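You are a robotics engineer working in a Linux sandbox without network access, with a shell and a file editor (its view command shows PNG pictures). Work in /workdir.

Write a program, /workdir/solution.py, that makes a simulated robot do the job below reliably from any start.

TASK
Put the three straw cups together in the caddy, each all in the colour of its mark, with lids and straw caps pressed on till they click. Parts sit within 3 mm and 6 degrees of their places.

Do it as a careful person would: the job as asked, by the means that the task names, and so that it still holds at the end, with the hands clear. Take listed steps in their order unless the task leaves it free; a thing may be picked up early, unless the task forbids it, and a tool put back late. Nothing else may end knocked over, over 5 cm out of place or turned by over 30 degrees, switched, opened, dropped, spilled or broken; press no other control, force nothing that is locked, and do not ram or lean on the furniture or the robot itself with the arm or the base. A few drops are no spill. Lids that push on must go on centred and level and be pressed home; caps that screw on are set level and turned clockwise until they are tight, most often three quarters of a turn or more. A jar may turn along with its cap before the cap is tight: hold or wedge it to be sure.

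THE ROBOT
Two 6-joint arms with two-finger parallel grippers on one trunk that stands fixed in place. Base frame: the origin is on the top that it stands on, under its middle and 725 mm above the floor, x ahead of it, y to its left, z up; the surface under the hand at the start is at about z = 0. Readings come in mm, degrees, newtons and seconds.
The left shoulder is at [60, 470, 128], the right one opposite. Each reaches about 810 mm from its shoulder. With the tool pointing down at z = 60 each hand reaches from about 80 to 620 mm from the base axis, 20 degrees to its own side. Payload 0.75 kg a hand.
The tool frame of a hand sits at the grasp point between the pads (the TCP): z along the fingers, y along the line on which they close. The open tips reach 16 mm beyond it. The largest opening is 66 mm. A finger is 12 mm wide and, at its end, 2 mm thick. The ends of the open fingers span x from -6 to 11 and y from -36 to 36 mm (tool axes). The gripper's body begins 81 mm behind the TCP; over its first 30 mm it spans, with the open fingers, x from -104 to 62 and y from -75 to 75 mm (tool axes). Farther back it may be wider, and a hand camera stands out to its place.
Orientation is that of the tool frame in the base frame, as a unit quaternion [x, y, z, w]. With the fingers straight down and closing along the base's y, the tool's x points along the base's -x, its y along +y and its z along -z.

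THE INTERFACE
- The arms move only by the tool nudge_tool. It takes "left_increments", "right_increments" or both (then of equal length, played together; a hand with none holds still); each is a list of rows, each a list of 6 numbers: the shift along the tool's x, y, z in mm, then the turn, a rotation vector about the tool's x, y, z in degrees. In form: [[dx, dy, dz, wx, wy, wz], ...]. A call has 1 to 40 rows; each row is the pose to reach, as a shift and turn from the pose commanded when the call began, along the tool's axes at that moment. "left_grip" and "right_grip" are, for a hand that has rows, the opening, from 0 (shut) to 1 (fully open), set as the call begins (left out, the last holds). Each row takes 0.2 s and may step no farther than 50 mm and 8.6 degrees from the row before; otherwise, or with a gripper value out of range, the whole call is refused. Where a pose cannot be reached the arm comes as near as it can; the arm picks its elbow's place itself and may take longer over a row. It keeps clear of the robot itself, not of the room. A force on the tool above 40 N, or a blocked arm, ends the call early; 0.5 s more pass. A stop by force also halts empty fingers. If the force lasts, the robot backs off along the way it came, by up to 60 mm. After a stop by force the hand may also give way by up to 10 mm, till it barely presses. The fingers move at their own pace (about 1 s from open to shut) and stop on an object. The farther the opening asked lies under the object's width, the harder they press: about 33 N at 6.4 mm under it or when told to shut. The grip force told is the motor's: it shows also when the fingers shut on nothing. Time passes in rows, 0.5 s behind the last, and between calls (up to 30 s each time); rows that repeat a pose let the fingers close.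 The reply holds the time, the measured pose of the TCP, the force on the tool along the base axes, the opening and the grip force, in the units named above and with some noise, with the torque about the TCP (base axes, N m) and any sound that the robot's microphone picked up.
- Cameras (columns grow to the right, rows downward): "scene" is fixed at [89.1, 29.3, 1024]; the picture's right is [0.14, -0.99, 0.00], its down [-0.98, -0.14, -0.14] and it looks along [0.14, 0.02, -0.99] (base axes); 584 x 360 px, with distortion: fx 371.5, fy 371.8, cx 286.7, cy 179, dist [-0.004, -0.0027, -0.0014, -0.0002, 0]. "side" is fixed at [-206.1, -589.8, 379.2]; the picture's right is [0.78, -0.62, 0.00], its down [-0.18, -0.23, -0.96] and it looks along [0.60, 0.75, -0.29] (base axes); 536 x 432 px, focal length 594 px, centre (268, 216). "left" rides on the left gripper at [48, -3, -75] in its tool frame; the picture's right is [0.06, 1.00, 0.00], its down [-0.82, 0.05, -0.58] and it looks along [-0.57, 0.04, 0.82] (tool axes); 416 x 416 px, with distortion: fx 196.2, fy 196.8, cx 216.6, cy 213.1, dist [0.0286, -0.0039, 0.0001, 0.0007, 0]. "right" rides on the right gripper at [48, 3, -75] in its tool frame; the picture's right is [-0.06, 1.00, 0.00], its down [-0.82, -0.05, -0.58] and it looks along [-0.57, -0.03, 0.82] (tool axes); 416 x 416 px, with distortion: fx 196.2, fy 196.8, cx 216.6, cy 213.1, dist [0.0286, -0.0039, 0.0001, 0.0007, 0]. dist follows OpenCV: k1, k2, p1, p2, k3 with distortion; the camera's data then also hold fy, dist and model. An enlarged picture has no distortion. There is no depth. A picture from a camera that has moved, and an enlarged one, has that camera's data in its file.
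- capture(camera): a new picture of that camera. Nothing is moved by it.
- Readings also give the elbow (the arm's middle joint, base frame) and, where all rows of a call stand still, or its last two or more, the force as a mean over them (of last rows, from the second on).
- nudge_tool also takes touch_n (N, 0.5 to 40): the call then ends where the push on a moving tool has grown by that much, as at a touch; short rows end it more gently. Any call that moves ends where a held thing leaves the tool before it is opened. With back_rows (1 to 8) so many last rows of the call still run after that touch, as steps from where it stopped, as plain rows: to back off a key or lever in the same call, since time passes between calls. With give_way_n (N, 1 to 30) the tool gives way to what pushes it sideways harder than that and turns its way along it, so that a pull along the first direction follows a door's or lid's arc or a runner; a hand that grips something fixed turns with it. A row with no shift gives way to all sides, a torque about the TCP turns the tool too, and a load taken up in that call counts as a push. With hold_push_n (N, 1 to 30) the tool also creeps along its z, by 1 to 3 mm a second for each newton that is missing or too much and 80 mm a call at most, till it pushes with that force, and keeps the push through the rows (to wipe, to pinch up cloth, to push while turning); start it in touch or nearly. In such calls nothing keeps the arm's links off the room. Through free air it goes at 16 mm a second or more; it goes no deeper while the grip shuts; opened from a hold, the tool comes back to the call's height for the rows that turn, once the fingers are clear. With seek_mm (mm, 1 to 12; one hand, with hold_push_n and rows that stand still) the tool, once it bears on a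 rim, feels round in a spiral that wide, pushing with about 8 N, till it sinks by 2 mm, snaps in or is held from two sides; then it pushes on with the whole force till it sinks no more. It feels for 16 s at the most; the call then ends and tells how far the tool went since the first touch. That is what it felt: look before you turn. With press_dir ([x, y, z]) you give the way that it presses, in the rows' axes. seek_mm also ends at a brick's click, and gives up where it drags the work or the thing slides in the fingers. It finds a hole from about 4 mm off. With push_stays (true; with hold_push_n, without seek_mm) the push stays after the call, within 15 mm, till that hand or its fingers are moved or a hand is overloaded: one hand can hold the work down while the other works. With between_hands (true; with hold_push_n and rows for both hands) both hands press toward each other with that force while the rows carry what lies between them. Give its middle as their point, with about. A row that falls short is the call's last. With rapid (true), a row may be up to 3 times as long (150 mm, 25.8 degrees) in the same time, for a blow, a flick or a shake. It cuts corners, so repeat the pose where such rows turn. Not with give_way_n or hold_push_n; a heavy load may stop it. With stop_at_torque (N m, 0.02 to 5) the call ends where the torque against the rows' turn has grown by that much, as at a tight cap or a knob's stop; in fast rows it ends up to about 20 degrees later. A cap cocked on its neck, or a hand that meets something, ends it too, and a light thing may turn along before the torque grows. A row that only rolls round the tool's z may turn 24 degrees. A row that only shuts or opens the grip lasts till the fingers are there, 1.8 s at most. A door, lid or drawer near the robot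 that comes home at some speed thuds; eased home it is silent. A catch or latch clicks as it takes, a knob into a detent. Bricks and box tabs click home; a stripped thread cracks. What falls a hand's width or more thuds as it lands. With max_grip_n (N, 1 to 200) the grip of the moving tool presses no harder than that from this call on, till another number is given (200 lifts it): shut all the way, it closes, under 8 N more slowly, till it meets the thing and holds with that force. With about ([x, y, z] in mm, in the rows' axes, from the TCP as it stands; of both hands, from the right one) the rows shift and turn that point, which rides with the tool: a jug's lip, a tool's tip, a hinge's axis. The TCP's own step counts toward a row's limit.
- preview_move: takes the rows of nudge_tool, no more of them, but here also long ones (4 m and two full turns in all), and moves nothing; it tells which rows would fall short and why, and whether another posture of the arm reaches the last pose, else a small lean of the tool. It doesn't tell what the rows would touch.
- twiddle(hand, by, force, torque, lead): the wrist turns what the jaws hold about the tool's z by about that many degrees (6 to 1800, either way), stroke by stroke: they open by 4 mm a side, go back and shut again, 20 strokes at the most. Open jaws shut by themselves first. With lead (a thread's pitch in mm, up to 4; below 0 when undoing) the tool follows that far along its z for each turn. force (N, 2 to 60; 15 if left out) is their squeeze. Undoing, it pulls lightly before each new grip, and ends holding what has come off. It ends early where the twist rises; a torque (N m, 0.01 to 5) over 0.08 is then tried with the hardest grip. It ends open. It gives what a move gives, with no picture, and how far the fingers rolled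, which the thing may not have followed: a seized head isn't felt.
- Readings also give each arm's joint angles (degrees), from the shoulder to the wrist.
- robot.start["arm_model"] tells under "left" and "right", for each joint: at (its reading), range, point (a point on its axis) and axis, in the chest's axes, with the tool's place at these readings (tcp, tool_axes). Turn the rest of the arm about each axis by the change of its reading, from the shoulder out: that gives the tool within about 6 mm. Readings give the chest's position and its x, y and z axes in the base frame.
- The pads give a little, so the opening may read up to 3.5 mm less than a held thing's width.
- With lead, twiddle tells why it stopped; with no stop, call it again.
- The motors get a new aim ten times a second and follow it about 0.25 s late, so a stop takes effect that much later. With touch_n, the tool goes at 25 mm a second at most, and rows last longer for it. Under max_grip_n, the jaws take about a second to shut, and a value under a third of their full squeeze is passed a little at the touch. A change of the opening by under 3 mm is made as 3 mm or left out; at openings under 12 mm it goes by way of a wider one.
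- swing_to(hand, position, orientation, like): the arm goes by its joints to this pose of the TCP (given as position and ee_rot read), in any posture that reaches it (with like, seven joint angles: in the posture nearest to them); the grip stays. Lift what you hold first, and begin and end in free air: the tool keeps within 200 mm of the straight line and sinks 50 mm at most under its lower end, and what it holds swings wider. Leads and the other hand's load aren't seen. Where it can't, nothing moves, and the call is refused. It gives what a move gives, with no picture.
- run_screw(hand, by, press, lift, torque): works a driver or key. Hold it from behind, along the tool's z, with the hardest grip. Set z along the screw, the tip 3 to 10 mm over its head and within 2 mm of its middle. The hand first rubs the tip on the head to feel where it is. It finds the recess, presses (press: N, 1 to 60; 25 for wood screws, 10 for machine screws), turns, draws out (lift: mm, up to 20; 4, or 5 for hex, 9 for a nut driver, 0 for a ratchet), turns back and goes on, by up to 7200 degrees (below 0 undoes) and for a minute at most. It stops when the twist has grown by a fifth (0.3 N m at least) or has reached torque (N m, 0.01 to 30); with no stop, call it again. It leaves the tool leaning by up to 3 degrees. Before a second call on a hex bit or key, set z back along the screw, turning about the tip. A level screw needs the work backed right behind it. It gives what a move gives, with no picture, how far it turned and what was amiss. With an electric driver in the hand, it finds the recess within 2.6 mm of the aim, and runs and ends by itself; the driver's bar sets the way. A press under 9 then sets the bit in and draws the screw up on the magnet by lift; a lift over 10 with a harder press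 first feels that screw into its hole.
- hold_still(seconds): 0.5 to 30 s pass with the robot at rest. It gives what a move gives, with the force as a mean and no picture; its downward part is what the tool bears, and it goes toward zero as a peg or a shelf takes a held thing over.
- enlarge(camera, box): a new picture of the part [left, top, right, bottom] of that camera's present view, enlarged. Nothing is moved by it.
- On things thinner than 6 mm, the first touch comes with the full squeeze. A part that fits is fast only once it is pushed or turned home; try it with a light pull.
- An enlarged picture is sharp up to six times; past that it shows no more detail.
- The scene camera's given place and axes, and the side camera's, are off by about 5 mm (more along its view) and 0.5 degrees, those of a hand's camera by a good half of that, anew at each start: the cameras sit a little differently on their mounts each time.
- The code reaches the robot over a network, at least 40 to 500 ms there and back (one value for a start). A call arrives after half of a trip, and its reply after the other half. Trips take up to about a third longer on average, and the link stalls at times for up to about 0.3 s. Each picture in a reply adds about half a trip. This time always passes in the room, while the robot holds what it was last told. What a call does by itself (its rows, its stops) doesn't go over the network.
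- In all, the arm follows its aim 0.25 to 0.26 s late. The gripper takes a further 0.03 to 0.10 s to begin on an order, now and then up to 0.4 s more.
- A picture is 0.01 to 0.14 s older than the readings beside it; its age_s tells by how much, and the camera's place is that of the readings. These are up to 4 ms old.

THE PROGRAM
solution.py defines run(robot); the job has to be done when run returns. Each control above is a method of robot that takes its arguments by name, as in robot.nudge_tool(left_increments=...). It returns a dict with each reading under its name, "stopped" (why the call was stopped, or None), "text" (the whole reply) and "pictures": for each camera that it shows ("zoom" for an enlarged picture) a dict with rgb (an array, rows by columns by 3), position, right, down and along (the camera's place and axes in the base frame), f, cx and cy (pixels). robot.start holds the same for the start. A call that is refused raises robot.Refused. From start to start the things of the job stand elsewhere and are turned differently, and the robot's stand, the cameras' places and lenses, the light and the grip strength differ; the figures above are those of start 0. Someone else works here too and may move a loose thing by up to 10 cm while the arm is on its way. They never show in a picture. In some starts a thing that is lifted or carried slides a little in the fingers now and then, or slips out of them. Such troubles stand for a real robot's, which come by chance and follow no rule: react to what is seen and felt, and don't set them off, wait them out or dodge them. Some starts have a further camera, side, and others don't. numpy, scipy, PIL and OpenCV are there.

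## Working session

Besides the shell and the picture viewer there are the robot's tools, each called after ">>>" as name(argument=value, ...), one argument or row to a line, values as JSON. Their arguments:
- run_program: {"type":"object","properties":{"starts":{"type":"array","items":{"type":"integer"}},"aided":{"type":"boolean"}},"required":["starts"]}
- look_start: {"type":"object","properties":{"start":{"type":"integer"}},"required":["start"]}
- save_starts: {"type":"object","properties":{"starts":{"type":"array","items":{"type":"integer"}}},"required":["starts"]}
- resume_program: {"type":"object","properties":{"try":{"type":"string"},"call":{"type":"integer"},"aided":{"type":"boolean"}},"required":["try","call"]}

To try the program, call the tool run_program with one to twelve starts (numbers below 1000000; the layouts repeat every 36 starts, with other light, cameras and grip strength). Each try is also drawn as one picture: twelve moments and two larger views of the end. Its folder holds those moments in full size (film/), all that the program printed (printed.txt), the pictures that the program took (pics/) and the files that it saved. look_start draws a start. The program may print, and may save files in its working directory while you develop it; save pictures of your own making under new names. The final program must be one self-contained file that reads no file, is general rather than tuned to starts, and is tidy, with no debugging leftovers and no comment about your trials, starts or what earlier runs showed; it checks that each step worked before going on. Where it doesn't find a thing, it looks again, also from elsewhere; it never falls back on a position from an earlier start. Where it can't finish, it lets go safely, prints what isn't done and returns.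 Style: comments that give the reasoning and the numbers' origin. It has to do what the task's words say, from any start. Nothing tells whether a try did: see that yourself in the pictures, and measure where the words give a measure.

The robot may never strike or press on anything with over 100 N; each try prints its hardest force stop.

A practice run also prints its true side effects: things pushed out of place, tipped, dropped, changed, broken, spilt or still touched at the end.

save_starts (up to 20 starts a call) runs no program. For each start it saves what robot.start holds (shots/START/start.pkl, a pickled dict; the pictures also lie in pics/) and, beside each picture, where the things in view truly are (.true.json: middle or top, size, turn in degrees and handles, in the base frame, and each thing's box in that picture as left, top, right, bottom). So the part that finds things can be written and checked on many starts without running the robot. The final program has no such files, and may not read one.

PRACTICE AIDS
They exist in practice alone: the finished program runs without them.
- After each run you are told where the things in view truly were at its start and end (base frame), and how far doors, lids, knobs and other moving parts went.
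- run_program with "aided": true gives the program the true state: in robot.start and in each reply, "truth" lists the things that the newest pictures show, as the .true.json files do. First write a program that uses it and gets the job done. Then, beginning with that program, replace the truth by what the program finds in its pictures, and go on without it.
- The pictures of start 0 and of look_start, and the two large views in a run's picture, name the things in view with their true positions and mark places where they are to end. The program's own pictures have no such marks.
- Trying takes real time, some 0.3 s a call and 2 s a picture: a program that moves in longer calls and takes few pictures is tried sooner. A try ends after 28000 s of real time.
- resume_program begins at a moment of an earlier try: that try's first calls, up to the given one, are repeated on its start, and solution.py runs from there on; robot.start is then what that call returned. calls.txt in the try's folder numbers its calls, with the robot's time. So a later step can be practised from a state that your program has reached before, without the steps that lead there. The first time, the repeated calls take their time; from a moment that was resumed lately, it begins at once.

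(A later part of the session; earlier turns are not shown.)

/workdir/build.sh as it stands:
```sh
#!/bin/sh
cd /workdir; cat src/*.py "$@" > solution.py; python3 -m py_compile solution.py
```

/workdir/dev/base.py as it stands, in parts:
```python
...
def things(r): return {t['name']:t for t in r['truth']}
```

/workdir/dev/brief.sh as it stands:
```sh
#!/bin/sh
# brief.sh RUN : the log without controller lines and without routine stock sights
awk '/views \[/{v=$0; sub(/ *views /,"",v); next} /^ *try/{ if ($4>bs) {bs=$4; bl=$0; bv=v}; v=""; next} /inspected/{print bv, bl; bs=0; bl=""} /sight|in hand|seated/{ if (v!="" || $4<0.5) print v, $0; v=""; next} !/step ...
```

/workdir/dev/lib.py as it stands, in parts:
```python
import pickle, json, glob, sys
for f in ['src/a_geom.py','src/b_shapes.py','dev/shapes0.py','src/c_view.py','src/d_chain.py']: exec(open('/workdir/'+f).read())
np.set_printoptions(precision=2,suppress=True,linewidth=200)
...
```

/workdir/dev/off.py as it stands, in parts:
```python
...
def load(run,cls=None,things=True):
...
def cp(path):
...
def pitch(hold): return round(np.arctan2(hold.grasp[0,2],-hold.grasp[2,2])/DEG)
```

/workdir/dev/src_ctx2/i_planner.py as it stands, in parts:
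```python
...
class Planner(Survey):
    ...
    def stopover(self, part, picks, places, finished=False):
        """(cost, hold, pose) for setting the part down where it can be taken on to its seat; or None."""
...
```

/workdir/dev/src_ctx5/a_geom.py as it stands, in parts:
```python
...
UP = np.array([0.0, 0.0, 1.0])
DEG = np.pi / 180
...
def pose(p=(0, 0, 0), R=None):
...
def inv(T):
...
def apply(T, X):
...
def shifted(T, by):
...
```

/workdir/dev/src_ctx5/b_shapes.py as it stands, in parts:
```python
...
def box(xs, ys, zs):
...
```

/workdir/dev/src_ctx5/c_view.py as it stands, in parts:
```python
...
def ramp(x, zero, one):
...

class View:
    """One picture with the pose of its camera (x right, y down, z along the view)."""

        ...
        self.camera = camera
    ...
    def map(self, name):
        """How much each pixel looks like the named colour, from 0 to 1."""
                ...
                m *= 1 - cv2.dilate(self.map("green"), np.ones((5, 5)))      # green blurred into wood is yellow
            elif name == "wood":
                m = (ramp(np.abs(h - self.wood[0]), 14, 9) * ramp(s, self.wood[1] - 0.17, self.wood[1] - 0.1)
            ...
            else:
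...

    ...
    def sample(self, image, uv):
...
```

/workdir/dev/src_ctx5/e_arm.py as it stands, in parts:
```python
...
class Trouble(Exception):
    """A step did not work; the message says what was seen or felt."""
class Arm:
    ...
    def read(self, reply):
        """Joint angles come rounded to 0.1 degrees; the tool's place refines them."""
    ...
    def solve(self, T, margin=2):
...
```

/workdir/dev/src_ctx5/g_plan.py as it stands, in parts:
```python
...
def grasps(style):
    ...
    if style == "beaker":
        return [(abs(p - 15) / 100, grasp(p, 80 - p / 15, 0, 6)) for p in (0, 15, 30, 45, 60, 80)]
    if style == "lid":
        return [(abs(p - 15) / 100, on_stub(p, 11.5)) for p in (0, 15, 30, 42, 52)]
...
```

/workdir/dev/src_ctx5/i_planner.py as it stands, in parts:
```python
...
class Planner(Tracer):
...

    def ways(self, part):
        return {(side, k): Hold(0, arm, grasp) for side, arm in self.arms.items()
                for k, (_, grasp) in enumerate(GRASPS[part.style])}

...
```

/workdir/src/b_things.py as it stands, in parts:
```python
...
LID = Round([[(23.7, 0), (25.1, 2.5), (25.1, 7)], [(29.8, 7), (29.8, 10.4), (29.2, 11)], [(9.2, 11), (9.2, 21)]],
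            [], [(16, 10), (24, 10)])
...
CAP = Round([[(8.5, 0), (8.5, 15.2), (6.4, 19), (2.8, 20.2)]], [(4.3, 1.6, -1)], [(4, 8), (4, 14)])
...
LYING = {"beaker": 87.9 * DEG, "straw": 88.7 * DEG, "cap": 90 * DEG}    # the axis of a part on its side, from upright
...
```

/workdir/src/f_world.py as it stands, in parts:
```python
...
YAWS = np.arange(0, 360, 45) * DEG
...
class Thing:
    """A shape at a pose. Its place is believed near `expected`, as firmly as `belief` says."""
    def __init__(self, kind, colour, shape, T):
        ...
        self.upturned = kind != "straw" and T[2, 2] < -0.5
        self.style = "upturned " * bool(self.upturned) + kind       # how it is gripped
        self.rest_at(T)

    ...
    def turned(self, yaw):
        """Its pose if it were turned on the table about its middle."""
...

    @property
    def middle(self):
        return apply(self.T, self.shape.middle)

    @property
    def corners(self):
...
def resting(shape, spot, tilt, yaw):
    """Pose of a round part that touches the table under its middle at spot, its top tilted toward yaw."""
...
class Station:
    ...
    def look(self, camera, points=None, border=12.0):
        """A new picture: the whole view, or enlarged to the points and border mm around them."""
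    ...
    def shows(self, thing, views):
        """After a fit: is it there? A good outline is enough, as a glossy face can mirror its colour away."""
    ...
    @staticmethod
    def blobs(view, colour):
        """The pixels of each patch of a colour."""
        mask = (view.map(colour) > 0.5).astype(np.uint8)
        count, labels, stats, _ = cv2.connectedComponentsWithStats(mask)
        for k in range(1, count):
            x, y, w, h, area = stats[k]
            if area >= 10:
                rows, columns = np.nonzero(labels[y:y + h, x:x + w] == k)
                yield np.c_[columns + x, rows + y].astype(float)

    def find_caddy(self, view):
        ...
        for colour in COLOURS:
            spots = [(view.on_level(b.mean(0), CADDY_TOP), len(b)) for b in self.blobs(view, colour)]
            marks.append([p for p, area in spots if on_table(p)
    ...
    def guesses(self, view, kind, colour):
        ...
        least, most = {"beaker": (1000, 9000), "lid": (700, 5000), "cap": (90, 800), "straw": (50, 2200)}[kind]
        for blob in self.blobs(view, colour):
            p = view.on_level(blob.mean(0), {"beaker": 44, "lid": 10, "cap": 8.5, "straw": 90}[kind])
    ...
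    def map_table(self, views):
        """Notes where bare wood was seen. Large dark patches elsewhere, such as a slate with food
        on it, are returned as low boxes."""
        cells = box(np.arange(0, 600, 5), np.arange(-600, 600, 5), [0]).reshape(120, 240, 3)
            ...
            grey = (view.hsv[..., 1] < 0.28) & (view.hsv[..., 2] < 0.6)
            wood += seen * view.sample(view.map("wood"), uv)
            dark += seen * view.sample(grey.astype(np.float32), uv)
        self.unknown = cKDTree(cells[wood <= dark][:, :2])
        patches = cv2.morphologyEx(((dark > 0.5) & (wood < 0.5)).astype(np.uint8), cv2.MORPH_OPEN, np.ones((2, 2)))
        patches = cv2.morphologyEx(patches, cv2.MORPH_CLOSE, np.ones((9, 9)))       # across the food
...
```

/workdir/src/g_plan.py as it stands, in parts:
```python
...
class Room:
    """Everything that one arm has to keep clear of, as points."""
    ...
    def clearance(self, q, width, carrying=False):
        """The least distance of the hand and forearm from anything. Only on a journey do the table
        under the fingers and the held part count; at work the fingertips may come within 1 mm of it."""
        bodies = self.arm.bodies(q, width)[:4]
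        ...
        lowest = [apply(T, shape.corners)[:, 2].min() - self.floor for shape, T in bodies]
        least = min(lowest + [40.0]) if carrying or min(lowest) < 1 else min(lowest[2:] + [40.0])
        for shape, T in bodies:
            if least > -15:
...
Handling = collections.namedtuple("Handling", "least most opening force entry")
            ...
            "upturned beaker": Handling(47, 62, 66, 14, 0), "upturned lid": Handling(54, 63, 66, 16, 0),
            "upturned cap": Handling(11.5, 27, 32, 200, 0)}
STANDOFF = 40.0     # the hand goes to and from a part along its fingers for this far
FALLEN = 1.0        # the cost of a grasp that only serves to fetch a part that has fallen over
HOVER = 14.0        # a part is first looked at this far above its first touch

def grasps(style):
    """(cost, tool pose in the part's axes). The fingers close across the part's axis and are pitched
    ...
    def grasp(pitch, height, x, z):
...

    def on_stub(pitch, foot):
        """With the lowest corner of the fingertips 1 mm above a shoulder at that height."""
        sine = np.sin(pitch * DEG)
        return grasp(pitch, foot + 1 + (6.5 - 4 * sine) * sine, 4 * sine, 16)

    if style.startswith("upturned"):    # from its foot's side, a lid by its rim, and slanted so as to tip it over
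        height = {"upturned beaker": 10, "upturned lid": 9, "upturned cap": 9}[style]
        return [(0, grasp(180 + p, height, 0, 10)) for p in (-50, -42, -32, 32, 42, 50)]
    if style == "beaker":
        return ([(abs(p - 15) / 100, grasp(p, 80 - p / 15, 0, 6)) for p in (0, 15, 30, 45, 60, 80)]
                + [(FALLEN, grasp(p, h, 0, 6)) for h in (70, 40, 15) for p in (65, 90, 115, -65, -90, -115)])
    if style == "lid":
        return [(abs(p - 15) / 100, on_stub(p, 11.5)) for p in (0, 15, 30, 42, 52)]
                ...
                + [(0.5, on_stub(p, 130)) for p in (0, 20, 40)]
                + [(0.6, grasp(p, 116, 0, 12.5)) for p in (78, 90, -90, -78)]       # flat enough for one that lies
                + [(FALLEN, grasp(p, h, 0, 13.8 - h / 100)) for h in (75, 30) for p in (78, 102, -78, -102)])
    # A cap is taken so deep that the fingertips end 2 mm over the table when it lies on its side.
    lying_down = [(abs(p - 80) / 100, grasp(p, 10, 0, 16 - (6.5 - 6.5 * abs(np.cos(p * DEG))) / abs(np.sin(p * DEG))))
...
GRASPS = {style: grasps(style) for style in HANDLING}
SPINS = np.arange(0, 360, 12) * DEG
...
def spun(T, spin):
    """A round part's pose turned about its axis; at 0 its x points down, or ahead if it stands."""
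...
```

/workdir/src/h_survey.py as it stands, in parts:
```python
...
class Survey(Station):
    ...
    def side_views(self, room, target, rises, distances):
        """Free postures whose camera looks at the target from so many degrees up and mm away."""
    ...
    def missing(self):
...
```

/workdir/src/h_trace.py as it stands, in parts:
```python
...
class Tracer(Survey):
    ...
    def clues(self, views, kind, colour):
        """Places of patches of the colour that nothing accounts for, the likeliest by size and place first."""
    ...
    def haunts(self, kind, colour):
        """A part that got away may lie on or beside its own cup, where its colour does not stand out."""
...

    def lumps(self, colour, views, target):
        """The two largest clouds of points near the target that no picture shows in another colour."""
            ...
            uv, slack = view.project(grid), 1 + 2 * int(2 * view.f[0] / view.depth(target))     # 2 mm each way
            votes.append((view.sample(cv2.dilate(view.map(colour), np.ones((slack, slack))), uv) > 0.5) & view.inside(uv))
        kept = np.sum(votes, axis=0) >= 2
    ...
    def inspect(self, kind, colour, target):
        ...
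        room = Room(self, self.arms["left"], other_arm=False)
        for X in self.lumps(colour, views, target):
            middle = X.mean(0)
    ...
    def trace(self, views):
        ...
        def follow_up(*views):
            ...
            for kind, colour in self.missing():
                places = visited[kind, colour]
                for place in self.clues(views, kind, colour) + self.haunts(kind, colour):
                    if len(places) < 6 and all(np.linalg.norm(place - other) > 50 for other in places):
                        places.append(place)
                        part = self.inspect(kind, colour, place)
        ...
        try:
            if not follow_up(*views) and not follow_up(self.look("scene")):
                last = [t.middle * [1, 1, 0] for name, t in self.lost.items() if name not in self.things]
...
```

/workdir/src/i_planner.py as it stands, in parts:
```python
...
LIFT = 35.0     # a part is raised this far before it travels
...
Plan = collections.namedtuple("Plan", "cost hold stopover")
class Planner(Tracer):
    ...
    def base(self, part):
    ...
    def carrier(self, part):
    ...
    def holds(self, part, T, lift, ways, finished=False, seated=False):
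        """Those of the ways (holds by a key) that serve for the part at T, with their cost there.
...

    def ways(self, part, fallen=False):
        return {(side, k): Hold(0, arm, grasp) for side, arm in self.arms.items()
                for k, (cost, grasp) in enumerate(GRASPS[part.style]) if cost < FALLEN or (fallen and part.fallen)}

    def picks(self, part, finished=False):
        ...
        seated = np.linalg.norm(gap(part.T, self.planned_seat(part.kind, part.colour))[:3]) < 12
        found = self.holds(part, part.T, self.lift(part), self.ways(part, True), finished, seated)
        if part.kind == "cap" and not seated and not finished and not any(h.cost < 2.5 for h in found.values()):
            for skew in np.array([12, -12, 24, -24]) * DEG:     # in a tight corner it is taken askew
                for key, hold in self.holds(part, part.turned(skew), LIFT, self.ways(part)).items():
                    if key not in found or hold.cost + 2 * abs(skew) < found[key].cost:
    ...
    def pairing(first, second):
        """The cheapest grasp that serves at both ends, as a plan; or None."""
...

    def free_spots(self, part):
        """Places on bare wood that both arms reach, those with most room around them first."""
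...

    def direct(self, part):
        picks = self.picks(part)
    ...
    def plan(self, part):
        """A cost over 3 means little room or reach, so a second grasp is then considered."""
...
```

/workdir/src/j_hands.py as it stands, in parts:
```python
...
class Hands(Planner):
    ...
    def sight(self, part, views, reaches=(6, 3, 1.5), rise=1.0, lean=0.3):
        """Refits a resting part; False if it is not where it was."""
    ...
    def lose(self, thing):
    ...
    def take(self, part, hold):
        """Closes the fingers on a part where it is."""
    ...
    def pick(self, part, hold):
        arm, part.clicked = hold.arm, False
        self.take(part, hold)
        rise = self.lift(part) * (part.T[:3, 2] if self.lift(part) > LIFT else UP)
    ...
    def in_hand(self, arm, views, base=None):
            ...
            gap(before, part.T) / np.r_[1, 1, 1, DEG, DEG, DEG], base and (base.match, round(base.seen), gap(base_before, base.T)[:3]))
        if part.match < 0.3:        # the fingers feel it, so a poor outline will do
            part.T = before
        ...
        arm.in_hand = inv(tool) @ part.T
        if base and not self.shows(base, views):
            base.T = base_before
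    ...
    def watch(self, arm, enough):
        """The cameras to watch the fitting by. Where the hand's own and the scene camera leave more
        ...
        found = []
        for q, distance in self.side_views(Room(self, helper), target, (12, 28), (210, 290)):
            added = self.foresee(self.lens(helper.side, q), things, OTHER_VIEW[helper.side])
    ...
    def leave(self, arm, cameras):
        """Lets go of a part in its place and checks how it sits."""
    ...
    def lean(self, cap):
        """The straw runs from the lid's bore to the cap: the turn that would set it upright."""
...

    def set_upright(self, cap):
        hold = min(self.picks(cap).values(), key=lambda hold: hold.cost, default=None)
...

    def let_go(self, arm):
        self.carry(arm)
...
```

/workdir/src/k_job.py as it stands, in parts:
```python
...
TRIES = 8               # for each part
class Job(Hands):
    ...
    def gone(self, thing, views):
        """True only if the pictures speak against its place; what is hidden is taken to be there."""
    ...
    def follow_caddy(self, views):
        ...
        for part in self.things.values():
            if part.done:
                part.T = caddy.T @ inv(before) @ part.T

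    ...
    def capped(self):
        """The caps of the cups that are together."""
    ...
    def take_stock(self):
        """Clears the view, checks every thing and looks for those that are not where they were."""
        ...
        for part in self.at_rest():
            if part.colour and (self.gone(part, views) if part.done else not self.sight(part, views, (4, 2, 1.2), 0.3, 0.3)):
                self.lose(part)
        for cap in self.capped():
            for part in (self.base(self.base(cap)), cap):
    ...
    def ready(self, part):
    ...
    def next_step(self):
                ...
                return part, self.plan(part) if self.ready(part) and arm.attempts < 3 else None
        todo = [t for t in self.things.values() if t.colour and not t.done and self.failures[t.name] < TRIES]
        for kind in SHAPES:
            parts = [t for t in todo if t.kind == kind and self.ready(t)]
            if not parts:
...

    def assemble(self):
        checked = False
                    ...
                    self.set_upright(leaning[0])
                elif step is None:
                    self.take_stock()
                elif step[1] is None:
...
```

View /workdir/dev/m.png

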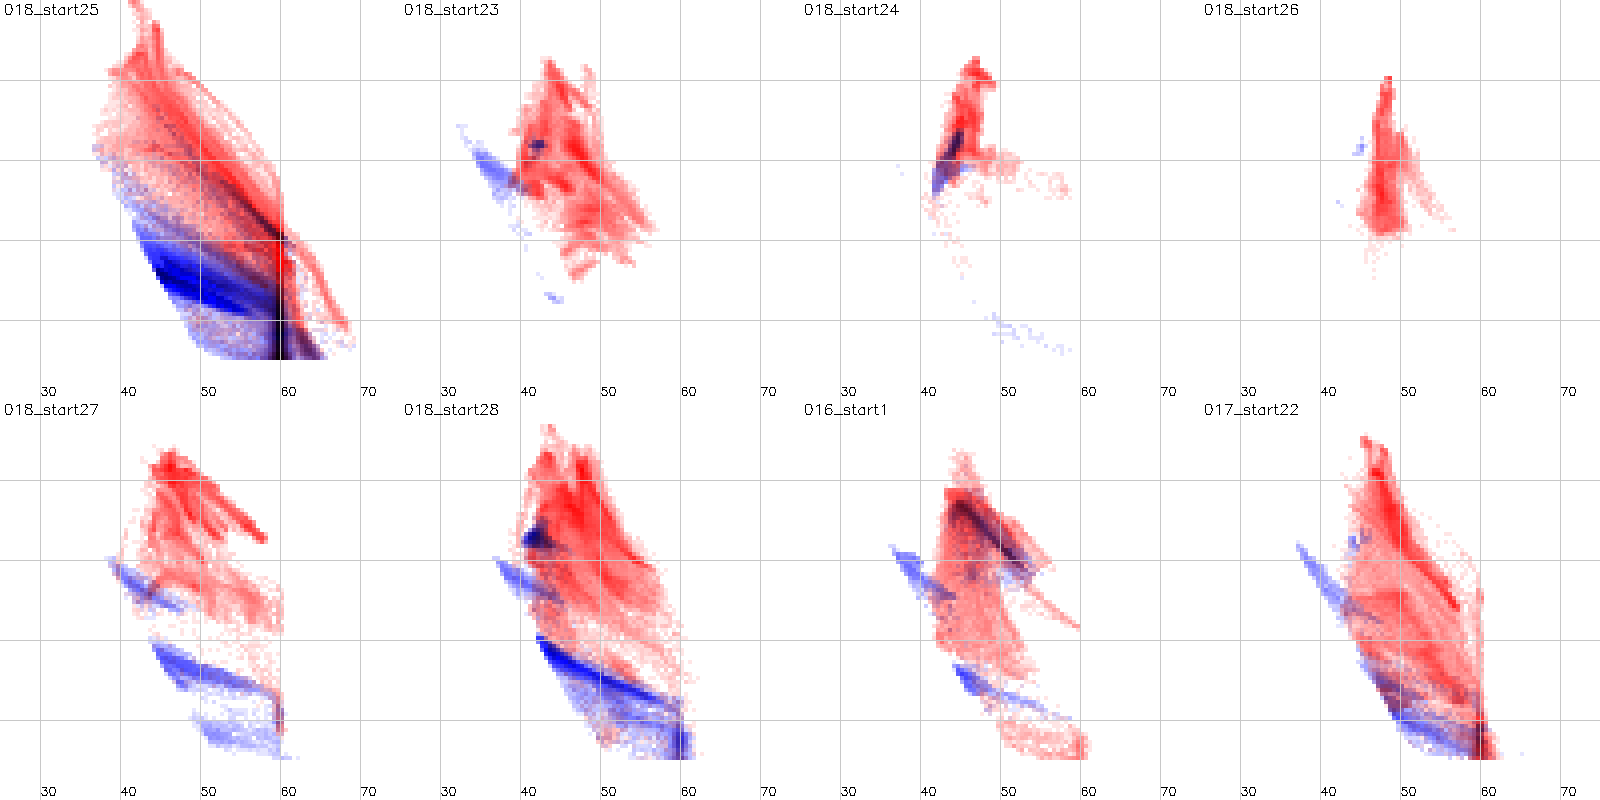

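```bash
cd /workdir && python3 - <<'E'
def sub(f,a,b):
    s=open(f).read(); assert s.count(a)==1,(f,a,s.count(a)); open(f,'w').write(s.replace(a,b))
sub('src/c_view.py','''            elif name == "wood":''','''            elif name == "deep yellow":
                # Overexposed wood turns pale yellow as its red clips, but keeps its ratio of blue to green.
                ratio, wood = ((1 - s) / (1.001 - s * np.maximum(1 - h / 60, 0)) for h, s in ((h, s), self.wood))
                m = self.map("yellow") * ramp(wood - ratio, 0.02, 0.08)
            elif name == "wood":''')
sub('src/c_view.py','''class View:''','''def tones(colour):
    """The maps to search a colour in, the surest first."""
    return ["deep yellow"] * (colour == "yellow") + [colour]


class View:''')
sub('src/f_world.py','''    def blobs(view, colour):
        """The pixels of each patch of a colour."""
        mask = (view.map(colour) > 0.5).astype(np.uint8)
        count, labels, stats, _ = cv2.connectedComponentsWithStats(mask)
        for k in range(1, count):
            x, y, w, h, area = stats[k]
            if area >= 10:
                rows, columns = np.nonzero(labels[y:y + h, x:x + w] == k)
                yield np.c_[columns + x, rows + y].astype(float)
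''','''    def blobs(view, names):
        """The pixels of each patch in the named maps."""
        for name in names:
            _, labels, stats, _ = cv2.connectedComponentsWithStats((view.map(name) > 0.5).astype(np.uint8))
            for k, (x, y, w, h, area) in enumerate(stats):
                if k and area >= 10:
                    rows, columns = np.nonzero(labels[y:y + h, x:x + w] == k)
                    yield np.c_[columns + x, rows + y].astype(float)
''')
sub('src/f_world.py','for b in self.blobs(view, colour)]','for b in self.blobs(view, tones(colour))]')
sub('src/f_world.py','for blob in self.blobs(view, colour):','for blob in self.blobs(view, tones(colour)):')
sub('src/h_trace.py','for blob in self.blobs(view, colour):','for blob in self.blobs(view, tones(colour)[:1]):')
sub('src/h_trace.py','''    def lumps(self, colour, views, target):''','''    def lumps(self, colour, tone, views, target):''')
sub('src/h_trace.py','cv2.dilate(view.map(colour), np.ones((slack, slack)))','cv2.dilate(view.map(tone), np.ones((slack, slack)))')
sub('src/h_trace.py','''        for X in self.lumps(colour, views, target):''','''        for X in [X for tone in tones(colour) for X in self.lumps(colour, tone, views, target)]:''')
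sub('src/h_trace.py','''                places = visited[kind, colour]
                for place in self.clues(views, kind, colour) + self.haunts(kind, colour):
                    if len(places) < 6 and all(np.linalg.norm(place - other) > 50 for other in places):
''','''                places, clues = visited[kind, colour], self.clues(views, kind, colour)
                most = min(len(places) + 5, 10)
                for place in clues[:4] + self.haunts(kind, colour) + clues[4:]:
                    if len(places) < most and all(np.linalg.norm(place - other) > 50 for other in places):
''')
sub('src/h_trace.py','''            if not follow_up(*views) and not follow_up(self.look("scene")):''','''            if not follow_up(*views, self.look("scene")):''')
sub('src/j_hands.py','''        if base and not self.shows(base, views):''','''        if base and base.match < 0.3:''')
sub('src/j_hands.py','''        if part.match < 0.3:        # the fingers feel it, so a poor outline will do''','''        if part.match < 0.3:        # glare and fingers may leave little more than that of an outline''')
sub('src/j_hands.py','''        for q, distance in self.side_views(Room(self, helper), target, (12, 28), (210, 290)):''','''        rises = (35, 50) if arm.attempts % 2 else (12, 28)      # after a failure, from elsewhere
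        for q, distance in self.side_views(Room(self, helper), target, rises, (210, 290)):''')
E
cat > dev/t36.py <<'E'
exec(open('/workdir/dev/off.py').read())
def DBG(*a): pass
st,views=load('018_start25'); st.lost['yellow cap']=Thing('cap','yellow',CAP,pose([468,-61,9])); st.things.pop('yellow cap',None)
print(np.array(st.clues(views[258:270]+[views[288]],'cap','yellow'))[:10])
def last(run): return sorted(glob.glob(f'/workdir/runs/{run}/cp_*.pkl'),key=lambda s:int(s.split('_')[-1][:-4]))[-1]
st=cp(last('018_start25')); p=st.things['yellow cap']=Thing('cap','yellow',CAP,resting(CAP,np.array([-42,-139,0.]),90*DEG,-65*DEG))
pl=st.plan(p); print(pl.cost,pl.hold.arm.side,pitch(pl.hold),pl.stopover)
def why(st,p,openings):
    for op in openings:
      for lift,back in ((35,40),(0,0)):
        best=[]
        for side,arm in st.arms.items():
            room=Room(st,arm,[p],False)
            for k,(c,g) in enumerate(GRASPS[p.style]):
              for skew in ((0,12,-12,24,-24) if p.kind=='cap' else (0,)):
                for spin in SPINS:
                    tool=spun(p.turned(skew*DEG),spin)@g
                    if tool[2,2]>0.2: continue
                    qs=[arm.solve(w,3) for w in (tool,tool@pose(-back*UP),shifted(tool,UP*lift))]
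                    if any(q is None for q in qs): continue
                    best.append((round(min(room.clearance(q,op) for q in qs),1),side,k,skew,round(spin/DEG)))
        print('   ',op,lift,sorted(best)[::-1][:3])
for run,n in (('017_start17','green straw'),('017_start17','purple cap'),('017_start18','green cap'),('017_start21','purple straw'),('017_start21','yellow straw')):
    st=cp(last(run)); p=st.things[n]; print(run,n,p.middle,p.T[:3,2],{k:round(h.cost,1) for k,h in st.picks(p).items()})
    why(st,p,(32,26) if p.kind=='cap' else (26,18))
E
python3 dev/t36.py
```

```text
[[ 240.85 -374.01   15.  ]
 [ 240.56 -390.73   15.  ]
 [ 242.54 -386.73   15.  ]
 [ -41.19 -135.74   15.  ]
 [ -41.56 -137.67   15.  ]
 [ -41.82 -137.77   15.  ]
 [ 258.82 -438.51   15.  ]
 [ 256.89 -363.55   15.  ]
 [ 259.48 -438.2    15.  ]]
1.4607627030538204 right 70 None
017_start17 green straw [ 463.42 -114.06    7.86] [0.23 0.97 0.04] {}
    26 35 [(np.float64(0.5), 'right', 11, 0, 12), (np.float64(0.4), 'right', 13, 0, 192), (np.float64(-0.5), 'right', 16, 0, 192)]
    26 0 [(np.float64(0.5), 'right', 11, 0, 12), (np.float64(0.4), 'right', 13, 0, 192), (np.float64(-0.1), 'right', 12, 0, 192)]
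    18 35 [(np.float64(4.4), 'right', 13, 0, 192), (np.float64(4.4), 'right', 11, 0, 12), (np.float64(0.3), 'right', 16, 0, 192)]
    18 0 [(np.float64(4.4), 'right', 13, 0, 192), (np.float64(4.4), 'right', 11, 0, 12), (np.float64(0.3), 'right', 16, 0, 192)]
017_start17 purple cap [393.85 -78.02  43.16] [-0.36  0.19 -0.91] {}
    32 35 [(np.float64(-8.0), 'right', 3, -24, 12), (np.float64(-9.6), 'right', 3, 12, 36), (np.float64(-9.6), 'right', 3, -24, 24)]
    32 0 [(np.float64(-3.5), 'right', 3, -24, 0), (np.float64(-7.0), 'right', 3, -12, 12), (np.float64(-7.5), 'right', 3, -24, 12)]
    26 35 [(np.float64(-7.1), 'right', 3, -24, 12), (np.float64(-9.0), 'right', 3, 12, 36), (np.float64(-9.1), 'right', 3, -12, 24)]
    26 0 [(np.float64(-5.0), 'right', 3, -24, 0), (np.float64(-5.4), 'right', 3, -12, 12), (np.float64(-6.5), 'right', 3, -24, 12)]
017_start18 green cap [439.12 -22.07   8.38] [ 0.18 -0.98  0.01] {}
    32 35 [(np.float64(-5.9), 'right', 2, -24, 336), (np.float64(-6.4), 'right', 1, -24, 348), (np.float64(-6.8), 'right', 1, -12, 348)]
    32 0 [(np.float64(-5.9), 'right', 2, -24, 336), (np.float64(-6.2), 'right', 6, -24, 156), (np.float64(-6.4), 'right', 1, -24, 348)]
    26 35 [(np.float64(-6.4), 'right', 1, -24, 348), (np.float64(-7.0), 'left', 4, -12, 348), (np.float64(-7.0), 'left', 3, 24, 336)]
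    26 0 [(np.float64(-6.4), 'right', 1, -24, 348), (np.float64(-7.0), 'left', 4, -12, 348), (np.float64(-7.0), 'left', 3, 24, 336)]
017_start21 purple straw [331.87 -94.24   4.72] [ 1.   -0.08  0.01] {}
    26 35 [(np.float64(0.5), 'right', 9, 0, 180), (np.float64(0.5), 'right', 6, 0, 0), (np.float64(0.4), 'right', 17, 0, 180)]
    26 0 [(np.float64(0.5), 'right', 9, 0, 180), (np.float64(0.5), 'right', 6, 0, 0), (np.float64(0.4), 'right', 17, 0, 180)]
    18 35 [(np.float64(0.5), 'right', 15, 0, 0), (np.float64(0.5), 'right', 9, 0, 180), (np.float64(0.5), 'right', 6, 0, 0)]
    18 0 [(np.float64(0.5), 'right', 15, 0, 0), (np.float64(0.5), 'right', 9, 0, 180), (np.float64(0.5), 'right', 6, 0, 0)]
017_start21 yellow straw [362.41 -78.7   10.31] [ 0.69  0.72 -0.09] {('right', 14): np.float64(2.9), ('right', 15): np.float64(4.2), ('right', 16): np.float64(3.6)}
    26 35 [(np.float64(6.3), 'right', 16, 0, 204), (np.float64(5.7), 'right', 14, 0, 24), (np.float64(4.4), 'right', 14, 0, 12)]
    26 0 [(np.float64(6.3), 'right', 16, 0, 204), (np.float64(5.7), 'right', 14, 0, 24), (np.float64(4.4), 'right', 14, 0, 12)]
    18 35 [(np.float64(4.9), 'right', 16, 0, 204), (np.float64(4.7), 'right', 14, 0, 24), (np.float64(4.2), 'right', 15, 0, 12)]
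    18 0 [(np.float64(4.9), 'right', 16, 0, 204), (np.float64(4.7), 'right', 14, 0, 24), (np.float64(4.2), 'right', 15, 0, 12)]
```

```bash
cd /workdir && sh dev/brief.sh 017_start17 190 | awk '/bring yellow cap/{c++} c>=1' | grep -v "^ *sight" | grep -B14 -A14 "yellow lid is not where" | head -60; sh dev/brief.sh 017_start17 190 | grep -A8 -B8 "is not between" | cut -c1-150 | head -40
```

```text
[391] sight yellow cap 0.68 0.83 [ 2.53 -2.33 0.35]
== yellow cap call 687 t 902.6 cpu 138 wall 1092 MB 407
 bring yellow cap right 1.00 80 False
[393] sight yellow cap 0.92 0.50 [ 0.36 -0.72 0.06]
 ends yellow cap 0.88 0.46
[394] sight yellow cap 0.89 1.00 [ 0.1 -0.26 -0.32]
 gripped 16.00
[395] in hand yellow cap True 0.90 47 1.00 [-0.11 -0.19 -0.53 -1.03 1. -0.1 ] None
[396, 397, 398] in hand yellow cap True 0.67 84 0.83 [ 0.77 0.19 -1.39 0.15 -0.87 -0.05] (0.77 50 [ 2.36 0.45 -0.44])
[399, 400, 401] in hand yellow cap True 0.68 86 0.83 [ 0.22 0.09 0.16 0.02 -0.38 0. ] (0.75 47 [ 0.55 -0.1 0.27])
[402, 403, 404] in hand yellow cap True 0.72 75 0.86 [-0.03 0.02 0.01 0.2 0.12 0.02] (0.85 36 [ 0.27 -0.06 0.04])
 entered 0.45 4.59 0.33
 >> 712 936.70 nudge_tool ['heard: snap']
[405, 406, 407] in hand yellow cap True 0.90 65 0.83 [-0.36 0.16 0.23 -0.06 0.04 0.05] (0.50 53 [ 1.42 0.37 -0.63])
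!! TROUBLE the yellow lid is not where it was
[420, 421, 422] try 592 0.16 43.80 3.17 [ 0.78 -0.04 -0.62] [163.34 103.6 13.69]
 inspected yellow cap [164.77 95.81 15. ] None
[423, 424, 425] try 466 0.14 21.92 15.20 [-0. -1. -0.06] [-40.87 142.4 24. ]
 inspected yellow cap [-41.05 153.63 15. ] None
[426, 427, 428] try 657 0.20 27.55 22.15 [0.09 1. 0.02] [138.04 78.36 30.8 ]
 inspected yellow cap [ 51.93 137.91 15. ] None
[429, 430, 431] try 101 0.16 14.21 107.51 [ 0.62 0.76 -0.19] [ 76.76 38.78 116.77]
 inspected yellow cap [124.52 55.9 15. ] None
[429, 430, 431] 
 inspected yellow cap [ 239.23 -397.54 15. ] None
[435, 436, 437] try 421 0.13 22.87 9.36 [-0.09 -1. 0.01] [124.09 75.91 17.99]
 inspected yellow cap [71.29 84.86 15. ] None
!! TROUBLE no grasp takes the purple cap to its place
[465, 466, 467] try 427 0.14 24.36 18.76 [ 0.03 -0.96 0.27] [162.65 89.1 29.62]
 entered 0.75 4.41 4.61
 >> 375 534.00 nudge_tool ['heard: snap']
[198, 199, 200] seated 0.81 0.84 (0.13 -0.47 0.00) None
== purple lid call 382 t 540.0 cpu 79 wall 639 MB 407
 bring yellow lid left 1.86 52 False
[202] sight yellow lid 0.93 1.00 [ 0.6 0.09 -0.04]
[203] sight yellow lid 0.81 0.91 [-0.55 0.14 0.13]
 gripped 0.00
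!! TROUBLE the yellow lid is not between the fingers
[216, 217, 218] try 2903 0.93 220.20 0.41 [-0. 0. 1.] [266.52 176.85 10.99]
 inspected yellow lid [265.1 175.13 15. ] ([266.52 176.85 10.5 ] [0. 0. 1.])
 bring yellow lid right 1.43 30 False
[220] sight yellow lid 0.93 1.00 [-0.15 -1.49 0.44]
[221] sight yellow lid 0.89 1.00 [ 0.15 0.11 -0.29]
 gripped 17.30
[222] in hand yellow lid True 0.81 25 1.00 [ 0.29 0.5 -0.14 -0.14 0.03 -0.02] None
[223, 224, 225] in hand yellow lid False 0.51 33 0.50 [-0.6 0.48 -1.98 0.99 3.3 -0. ] (0.67 53 [-0.22 0.98 -1.88])
```

```bash
cd /workdir && python3 - <<'E'
def sub(f,a,b):
    s=open(f).read(); assert s.count(a)==1,(f,a,s.count(a)); open(f,'w').write(s.replace(a,b))
def between(f,a,b,new):
    s=open(f).read(); i=s.index(a); j=s.index(b,i); open(f,'w').write(s[:i]+new+s[j:])
# styles
sub('src/f_world.py','''        self.style = "upturned " * bool(self.upturned) + kind       # how it is gripped
''','''        self.fallen = kind in ("beaker", "straw") and not self.upturned and T[2, 2] < 0.9
        self.style = ("upturned " if self.upturned else "fallen " if self.fallen else "") + kind    # how it is gripped
''')
sub('src/f_world.py','''    @property
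    def fallen(self):
        return self.T[2, 2] < 0.9

''','')
sub('src/i_planner.py','def ways(self, part, fallen=False):','def ways(self, part):')
sub('src/i_planner.py','for k, (cost, grasp) in enumerate(GRASPS[part.style]) if cost < FALLEN or (fallen and part.fallen)}','for k, (_, grasp) in enumerate(GRASPS[part.style])}')
sub('src/i_planner.py','self.ways(part, True)','self.ways(part)')
sub('src/g_plan.py','''FALLEN = 1.0        # the cost of a grasp that only serves to fetch a part that has fallen over
''','')
sub('src/g_plan.py','''            "upturned cap": Handling(11.5, 27, 32, 200, 0)}''','''            "upturned cap": Handling(11.5, 27, 32, 200, 0), "fallen beaker": Handling(47, 62, 66, 14, 0),
            "fallen straw": Handling(2.5, 15, 19, 16, 0)}''')
between('src/g_plan.py','    def on_stub(pitch, foot):','    if style.startswith("upturned")','''    def on_stub(pitch, foot):
        """The pads' lowest corner 1 mm over a shoulder at that height, and what is left of them centred on the stub."""
        behind = np.interp(pitch, (0, 30, 52), (6.5, 3.8, -1.5))
        return shifted(grasp(pitch, foot + 1, 6.5, 16), [-behind, 0, 0])

    if style == "fallen beaker":        # anywhere along it, to fetch it out of a corner
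        return grasps("beaker") + [(1, grasp(p, h, 0, 6)) for h in (70, 40, 15) for p in (65, 90, 115, -65, -90, -115)]
    if style == "fallen straw":
        return grasps("straw") + [(1, grasp(p, h, 0, 13.8 - h / 100)) for h in (75, 30) for p in (80, 100, -80, -100)]
''')
sub('src/g_plan.py','''        return ([(abs(p - 15) / 100, grasp(p, 80 - p / 15, 0, 6)) for p in (0, 15, 30, 45, 60, 80)]
                + [(FALLEN, grasp(p, h, 0, 6)) for h in (70, 40, 15) for p in (65, 90, 115, -65, -90, -115)])
''','''        return [(abs(p - 15) / 100, grasp(p, 80 - p / 15, 0, 6)) for p in (0, 15, 30, 45, 60, 80)]
''')
sub('src/g_plan.py','''                + [(0.6, grasp(p, 116, 0, 12.5)) for p in (78, 90, -90, -78)]       # flat enough for one that lies
                + [(FALLEN, grasp(p, h, 0, 13.8 - h / 100)) for h in (75, 30) for p in (78, 102, -78, -102)])
''','''                + [(0.6, grasp(p, 116, 0, 12.5)) for p in (78, 90, -90, -78)])      # shallow, for one that lies
''')
sub('src/g_plan.py','''        under the fingers and the held part count; at work the fingertips may come within 1 mm of it."""''','''        under the fingers and the held part count in full; at work the fingertips may come within 1 mm
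        of it, and at a pinch touch it."""''')
sub('src/g_plan.py','''        least = min(lowest + [40.0]) if carrying or min(lowest) < 1 else min(lowest[2:] + [40.0])
''','''        if not carrying:
            lowest[:2] = [40.0 if z > 1 else z + 3 for z in lowest[:2]]
        least = min(lowest + [40.0])
''')
# free spots
sub('src/f_world.py','''            wood += seen * view.sample(view.map("wood"), uv)
''','''            wood += seen * view.sample(view.map("wood") + view.map("yellow") - view.map("deep yellow"), uv)
''')
sub('src/f_world.py','''        self.unknown = cKDTree(cells[wood <= dark][:, :2])
''','''        parts = cKDTree(np.vstack([t.corners[:, :2] for t in self.things.values() if t.colour]))
        self.unknown = cKDTree(cells[(wood <= dark) & (parts.query(cells[..., :2])[0] > 27)][:, :2])
''')
sub('src/f_world.py','''        """Notes where bare wood was seen. Large dark patches elsewhere, such as a slate with food
        on it, are returned as low boxes."""''','''        """Notes where bare wood was seen, or a part that will be taken away. Large dark patches
        elsewhere, such as a slate with food on it, are returned as low boxes."""''')
between('src/i_planner.py','    def free_spots(self, part):','    def direct(self, part):','''    def stopovers(self, part, tilts):
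        """For each free spot on bare wood, the roomiest first, the poses at these tilts that fit there."""
        room, caddy = Room(self, self.arms["left"], [part], other_arm=False), self.things["caddy"]
        taken = cKDTree(room.points[:, :2])

        def free(X):
            """The caddy gets a wider berth, as the cups will stand in it."""
            beside = caddy.shape.distance(apply(inv(caddy.T), X * [1, 1, 0] + 10 * UP))
            return np.min([taken.query(X[:, :2])[0], self.unknown.query(X[:, :2])[0] + 10, beside - 40], axis=0)

        spots, chosen = box(np.arange(120, 440, 30), np.arange(-270, 271, 30), [0]), []
        score = np.minimum(free(spots), 90) - 0.15 * np.linalg.norm(spots - [240, 0, 0], axis=1)
        for spot in spots[np.argsort(-score)]:
            if free(spot[None])[0] > 45 and all(np.linalg.norm(spot - other) > 50 for other in chosen):
                poses = [resting(part.shape, spot, tilt, yaw) for tilt in tilts for yaw in (YAWS if tilt else [0])]
                poses = [T for T in poses if free(apply(T, part.shape.corners)).min() > 14]
                if poses:
                    chosen.append(spot)
                    yield poses

    def relay(self, part, picks, finished=False):
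        """A plan to set the part down where another grasp can take it on to its seat; or None."""
        places, best = self.places(part, self.ways(part), finished), None
        tilts = [0] if part.kind in ("beaker", "lid") else []
        tilts += [LYING[part.kind]] if part.fallen or not tilts else []
        for count, poses in zip(range(8), self.stopovers(part, tilts)):
            if best and count >= (2 if best.cost < 4 else 4):
                break
            for T in poses:
                first = self.pairing(picks, self.holds(part, T, LIFT, picks))
                second = first and self.pairing(self.holds(part, T, LIFT, places, finished), places)
                if second and (best is None or first.cost + second.cost < best.cost):
                    best = Plan(first.cost + second.cost, first.hold, T)
        return best

    def anywhere(self, part, tilts):
        """A plan to set the part down on a free spot at the first of these tilts that can be had; or None."""
        picks = self.picks(part)
        for tilt in tilts:
            for poses in itertools.islice(self.stopovers(part, [tilt * DEG]), 5):
                plans = [(self.pairing(picks, self.holds(part, T, LIFT, picks)), T) for T in poses]
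                plans = [plan._replace(stopover=T) for plan, T in plans if plan]
                if plans:
                    return min(plans, key=lambda plan: plan.cost)
        return None

''')
# clicked parts are never lifted again
between('src/j_hands.py','    def set_upright(self, cap):','    def let_go(self, arm):','''    def revisit(self, part):
        """Takes hold of a part that has clicked, without lifting it, to set it upright and check it."""
        hold = min(self.picks(part).values(), key=lambda hold: hold.cost, default=None)
        if not hold:
            raise Trouble(f"no grasp reaches the {part.name}")
        self.take(part, hold)
        self.leave(hold.arm, self.watch(hold.arm, 0))

''')
sub('src/j_hands.py','''        arm, part.clicked = hold.arm, False
''','''        arm = hold.arm
''')
sub('src/k_job.py','''            if part.colour and (self.gone(part, views) if part.done else not self.sight(part, views, (4, 2, 1.2), 0.3, 0.3)):
                self.lose(part)
''','''            if part.done or part.clicked:       # against its own cup it hardly shows an outline
                if self.gone(part, views):
                    self.lose(part)
            elif part.colour and not self.sight(part, views, (4, 2, 1.2), 0.3, 0.3):
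                self.lose(part)
''')
sub('src/k_job.py','''            if part.done:
                part.T = caddy.T''','''            if part.done or part.clicked:
                part.T = caddy.T''')
sub('src/k_job.py','''if t.colour and not t.done and self.failures[t.name] < TRIES]''','''if t.colour and not (t.done or t.clicked) and self.failures[t.name] < TRIES]''')
between('src/k_job.py','    def assemble(self):','                elif step is None:\n                    self.take_stock()','''    def doubtful(self):
        """A part that has clicked but was not seen to sit well, or a cap whose straw leans; or None."""
        parts = [t for t in self.things.values() if t.clicked and not t.done and self.ready(t) and not self.carrier(t)]
        parts += [cap for cap in self.capped() if np.linalg.norm(self.lean(cap)) > 3.2 * DEG]
        return next((part for part in parts if self.failures[part.name] < TRIES), None)

    def assemble(self):
        checked = False
        if self.missing():
            self.take_stock()
        for _ in range(70):
            self.at_hand = None
            try:
                doubtful = not any(arm.held for arm in self.arms.values()) and self.doubtful()
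                step = None if doubtful else self.next_step()
                if checked and not (step or doubtful):
                    return
                checked = not (step or doubtful)
                if doubtful:
                    self.failures[doubtful.name] += 2
                    self.revisit(doubtful)
''')
s=open('src/k_job.py').read().replace(' and self.ready(t) and not self.carrier(t)]',' and self.ready(t)]'); open('src/k_job.py','w').write(s)
E
sed -n '/def assemble/,/def finish/p' src/k_job.py; cat > dev/t37.py <<'E'
exec(open('/workdir/dev/off.py').read())
def DBG(*a): pass
def last(run): return sorted(glob.glob(f'/workdir/runs/{run}/cp_*.pkl'),key=lambda s:int(s.split('_')[-1][:-4]))[-1]
for run,n in (('016_start4','green beaker'),('016_start11','green straw'),('017_start17','green straw'),('017_start21','purple straw'),('017_start21','yellow straw')):
    st=cp(last(run)); p=st.things[n]; t0=time.time(); print(run,n,p.style,{k:round(h.cost,1) for k,h in st.picks(p).items()})
    try:
        pl=st.plan(p); print('   plan',pl.cost,pl.hold.arm.side,pitch(pl.hold),pl.hold.grasp[:3,3],pl.stopover is not None and (pl.stopover[:3,3],pl.stopover[:3,2]),round(time.time()-t0))
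    except Trouble as e: print('   ',e,round(time.time()-t0))
print(resting(LID,np.array([1,2,0.]),0,0))
for c,g in GRASPS['lid']: print(apply(g,[[6.5,0,16],[-6.5,0,16]]).ravel())
E
python3 dev/t37.py
```

```text
    def assemble(self):
        checked = False
        if self.missing():
            self.take_stock()
        for _ in range(70):
            self.at_hand = None
            try:
                doubtful = not any(arm.held for arm in self.arms.values()) and self.doubtful()
                step = None if doubtful else self.next_step()
                if checked and not (step or doubtful):
                    return
                checked = not (step or doubtful)
                if doubtful:
                    self.failures[doubtful.name] += 2
                    self.revisit(doubtful)
                elif step is None:
                    self.take_stock()
                elif step[1] is None:
                    self.put_aside(self.carrier(step[0]))
                else:
                    self.carry_out(*step)
                DBG_STEP(self, step)
            except (Trouble, self.robot.Refused) as why:
                print(f"Trouble: {why}")
                DBG('!! TROUBLE', why)
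                self.failures[self.at_hand and self.at_hand.name] += 1
                with contextlib.suppress(Trouble, self.robot.Refused):
                    self.take_stock()
                DBG_STEP(self, None)

    def finish(self):
016_start4 green beaker fallen beaker {('right', 8): np.float64(2.6), ('right', 11): np.float64(3.0), ('right', 16): np.float64(5.6)}
   plan 5.97586981019877 right 115 [-5.44  0.   67.46] (array([ 180.  , -103.87,   26.01]), array([0.  , 1.  , 0.04])) 8
016_start11 green straw fallen straw {('left', 6): np.float64(4.8), ('left', 9): np.float64(4.7), ('right', 11): np.float64(2.2), ('right', 13): np.float64(2.5), ('right', 15): np.float64(2.2), ('right', 17): np.float64(2.5)}
   plan 5.8354590964236515 left -78 [ 12.23   0.   118.6 ] False 12
017_start17 green straw fallen straw {('right', 11): np.float64(3.4), ('right', 13): np.float64(3.4), ('right', 14): np.float64(4.4), ('right', 15): np.float64(4.6), ('right', 16): np.float64(4.3), ('right', 17): np.float64(4.7)}
   plan 7.0822373704950055 right -100 [12.85  0.   72.73] (array([  70.52, -139.48,    4.09]), array([0.71, 0.71, 0.02])) 8
017_start21 purple straw fallen straw {('left', 15): np.float64(4.9), ('left', 17): np.float64(4.9), ('right', 6): np.float64(3.6), ('right', 9): np.float64(3.6), ('right', 15): np.float64(3.9), ('right', 17): np.float64(3.9)}
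   plan 4.758742301768436 right 78 [-12.23   0.   118.6 ] False 6
017_start21 yellow straw fallen straw {('right', 11): np.float64(4.8), ('right', 14): np.float64(3.3), ('right', 15): np.float64(3.2), ('right', 16): np.float64(3.9)}
   plan 6.877265349232988 right 100 [-13.29   0.    27.66] (array([  50.02, -180.  ,    4.09]), array([1.  , 0.  , 0.02])) 5
[[1. 0. 0. 1.]
 [0. 1. 0. 2.]
 [0. 0. 1. 0.]
 [0. 0. 0. 1.]]
[-6.5  0.  12.5  6.5  0.  12.5]
[-5.15  0.   12.5   7.41  0.   15.86]
[-3.8   0.   12.5   7.46  0.   19.  ]
[-0.91  0.   12.5   8.75  0.   21.2 ]
[ 1.5   0.   12.5   9.5   0.   22.74]
```

```bash
cd /workdir && ./build.sh dev/dbg.py && python3 dev/t24.py 3 5
```

```text
3 pCr180:3.4* yCr180:3.1* gBl15:1.0 pBl15:1.1 yBr45:1.7 gLl15:1.0 yLr15:1.0 pLl15:1.0 pSr65:1.0 ySr65:1.0 gSr65:1.0 pCl80:1.0 yCl80:1.0 gCr180:2.9* gCl80:1.0 30
4 gBl15:1.0 pBl15:1.0 yBl15:1.3 gLl15:1.0 pLl15:1.0 yLr15:1.0 pSl65:1.2 ySr65:1.0 gSl65:1.1 gCl80:1.0 yCr80:1.1 pCr180:2.9* pCl80:1.0 20
```

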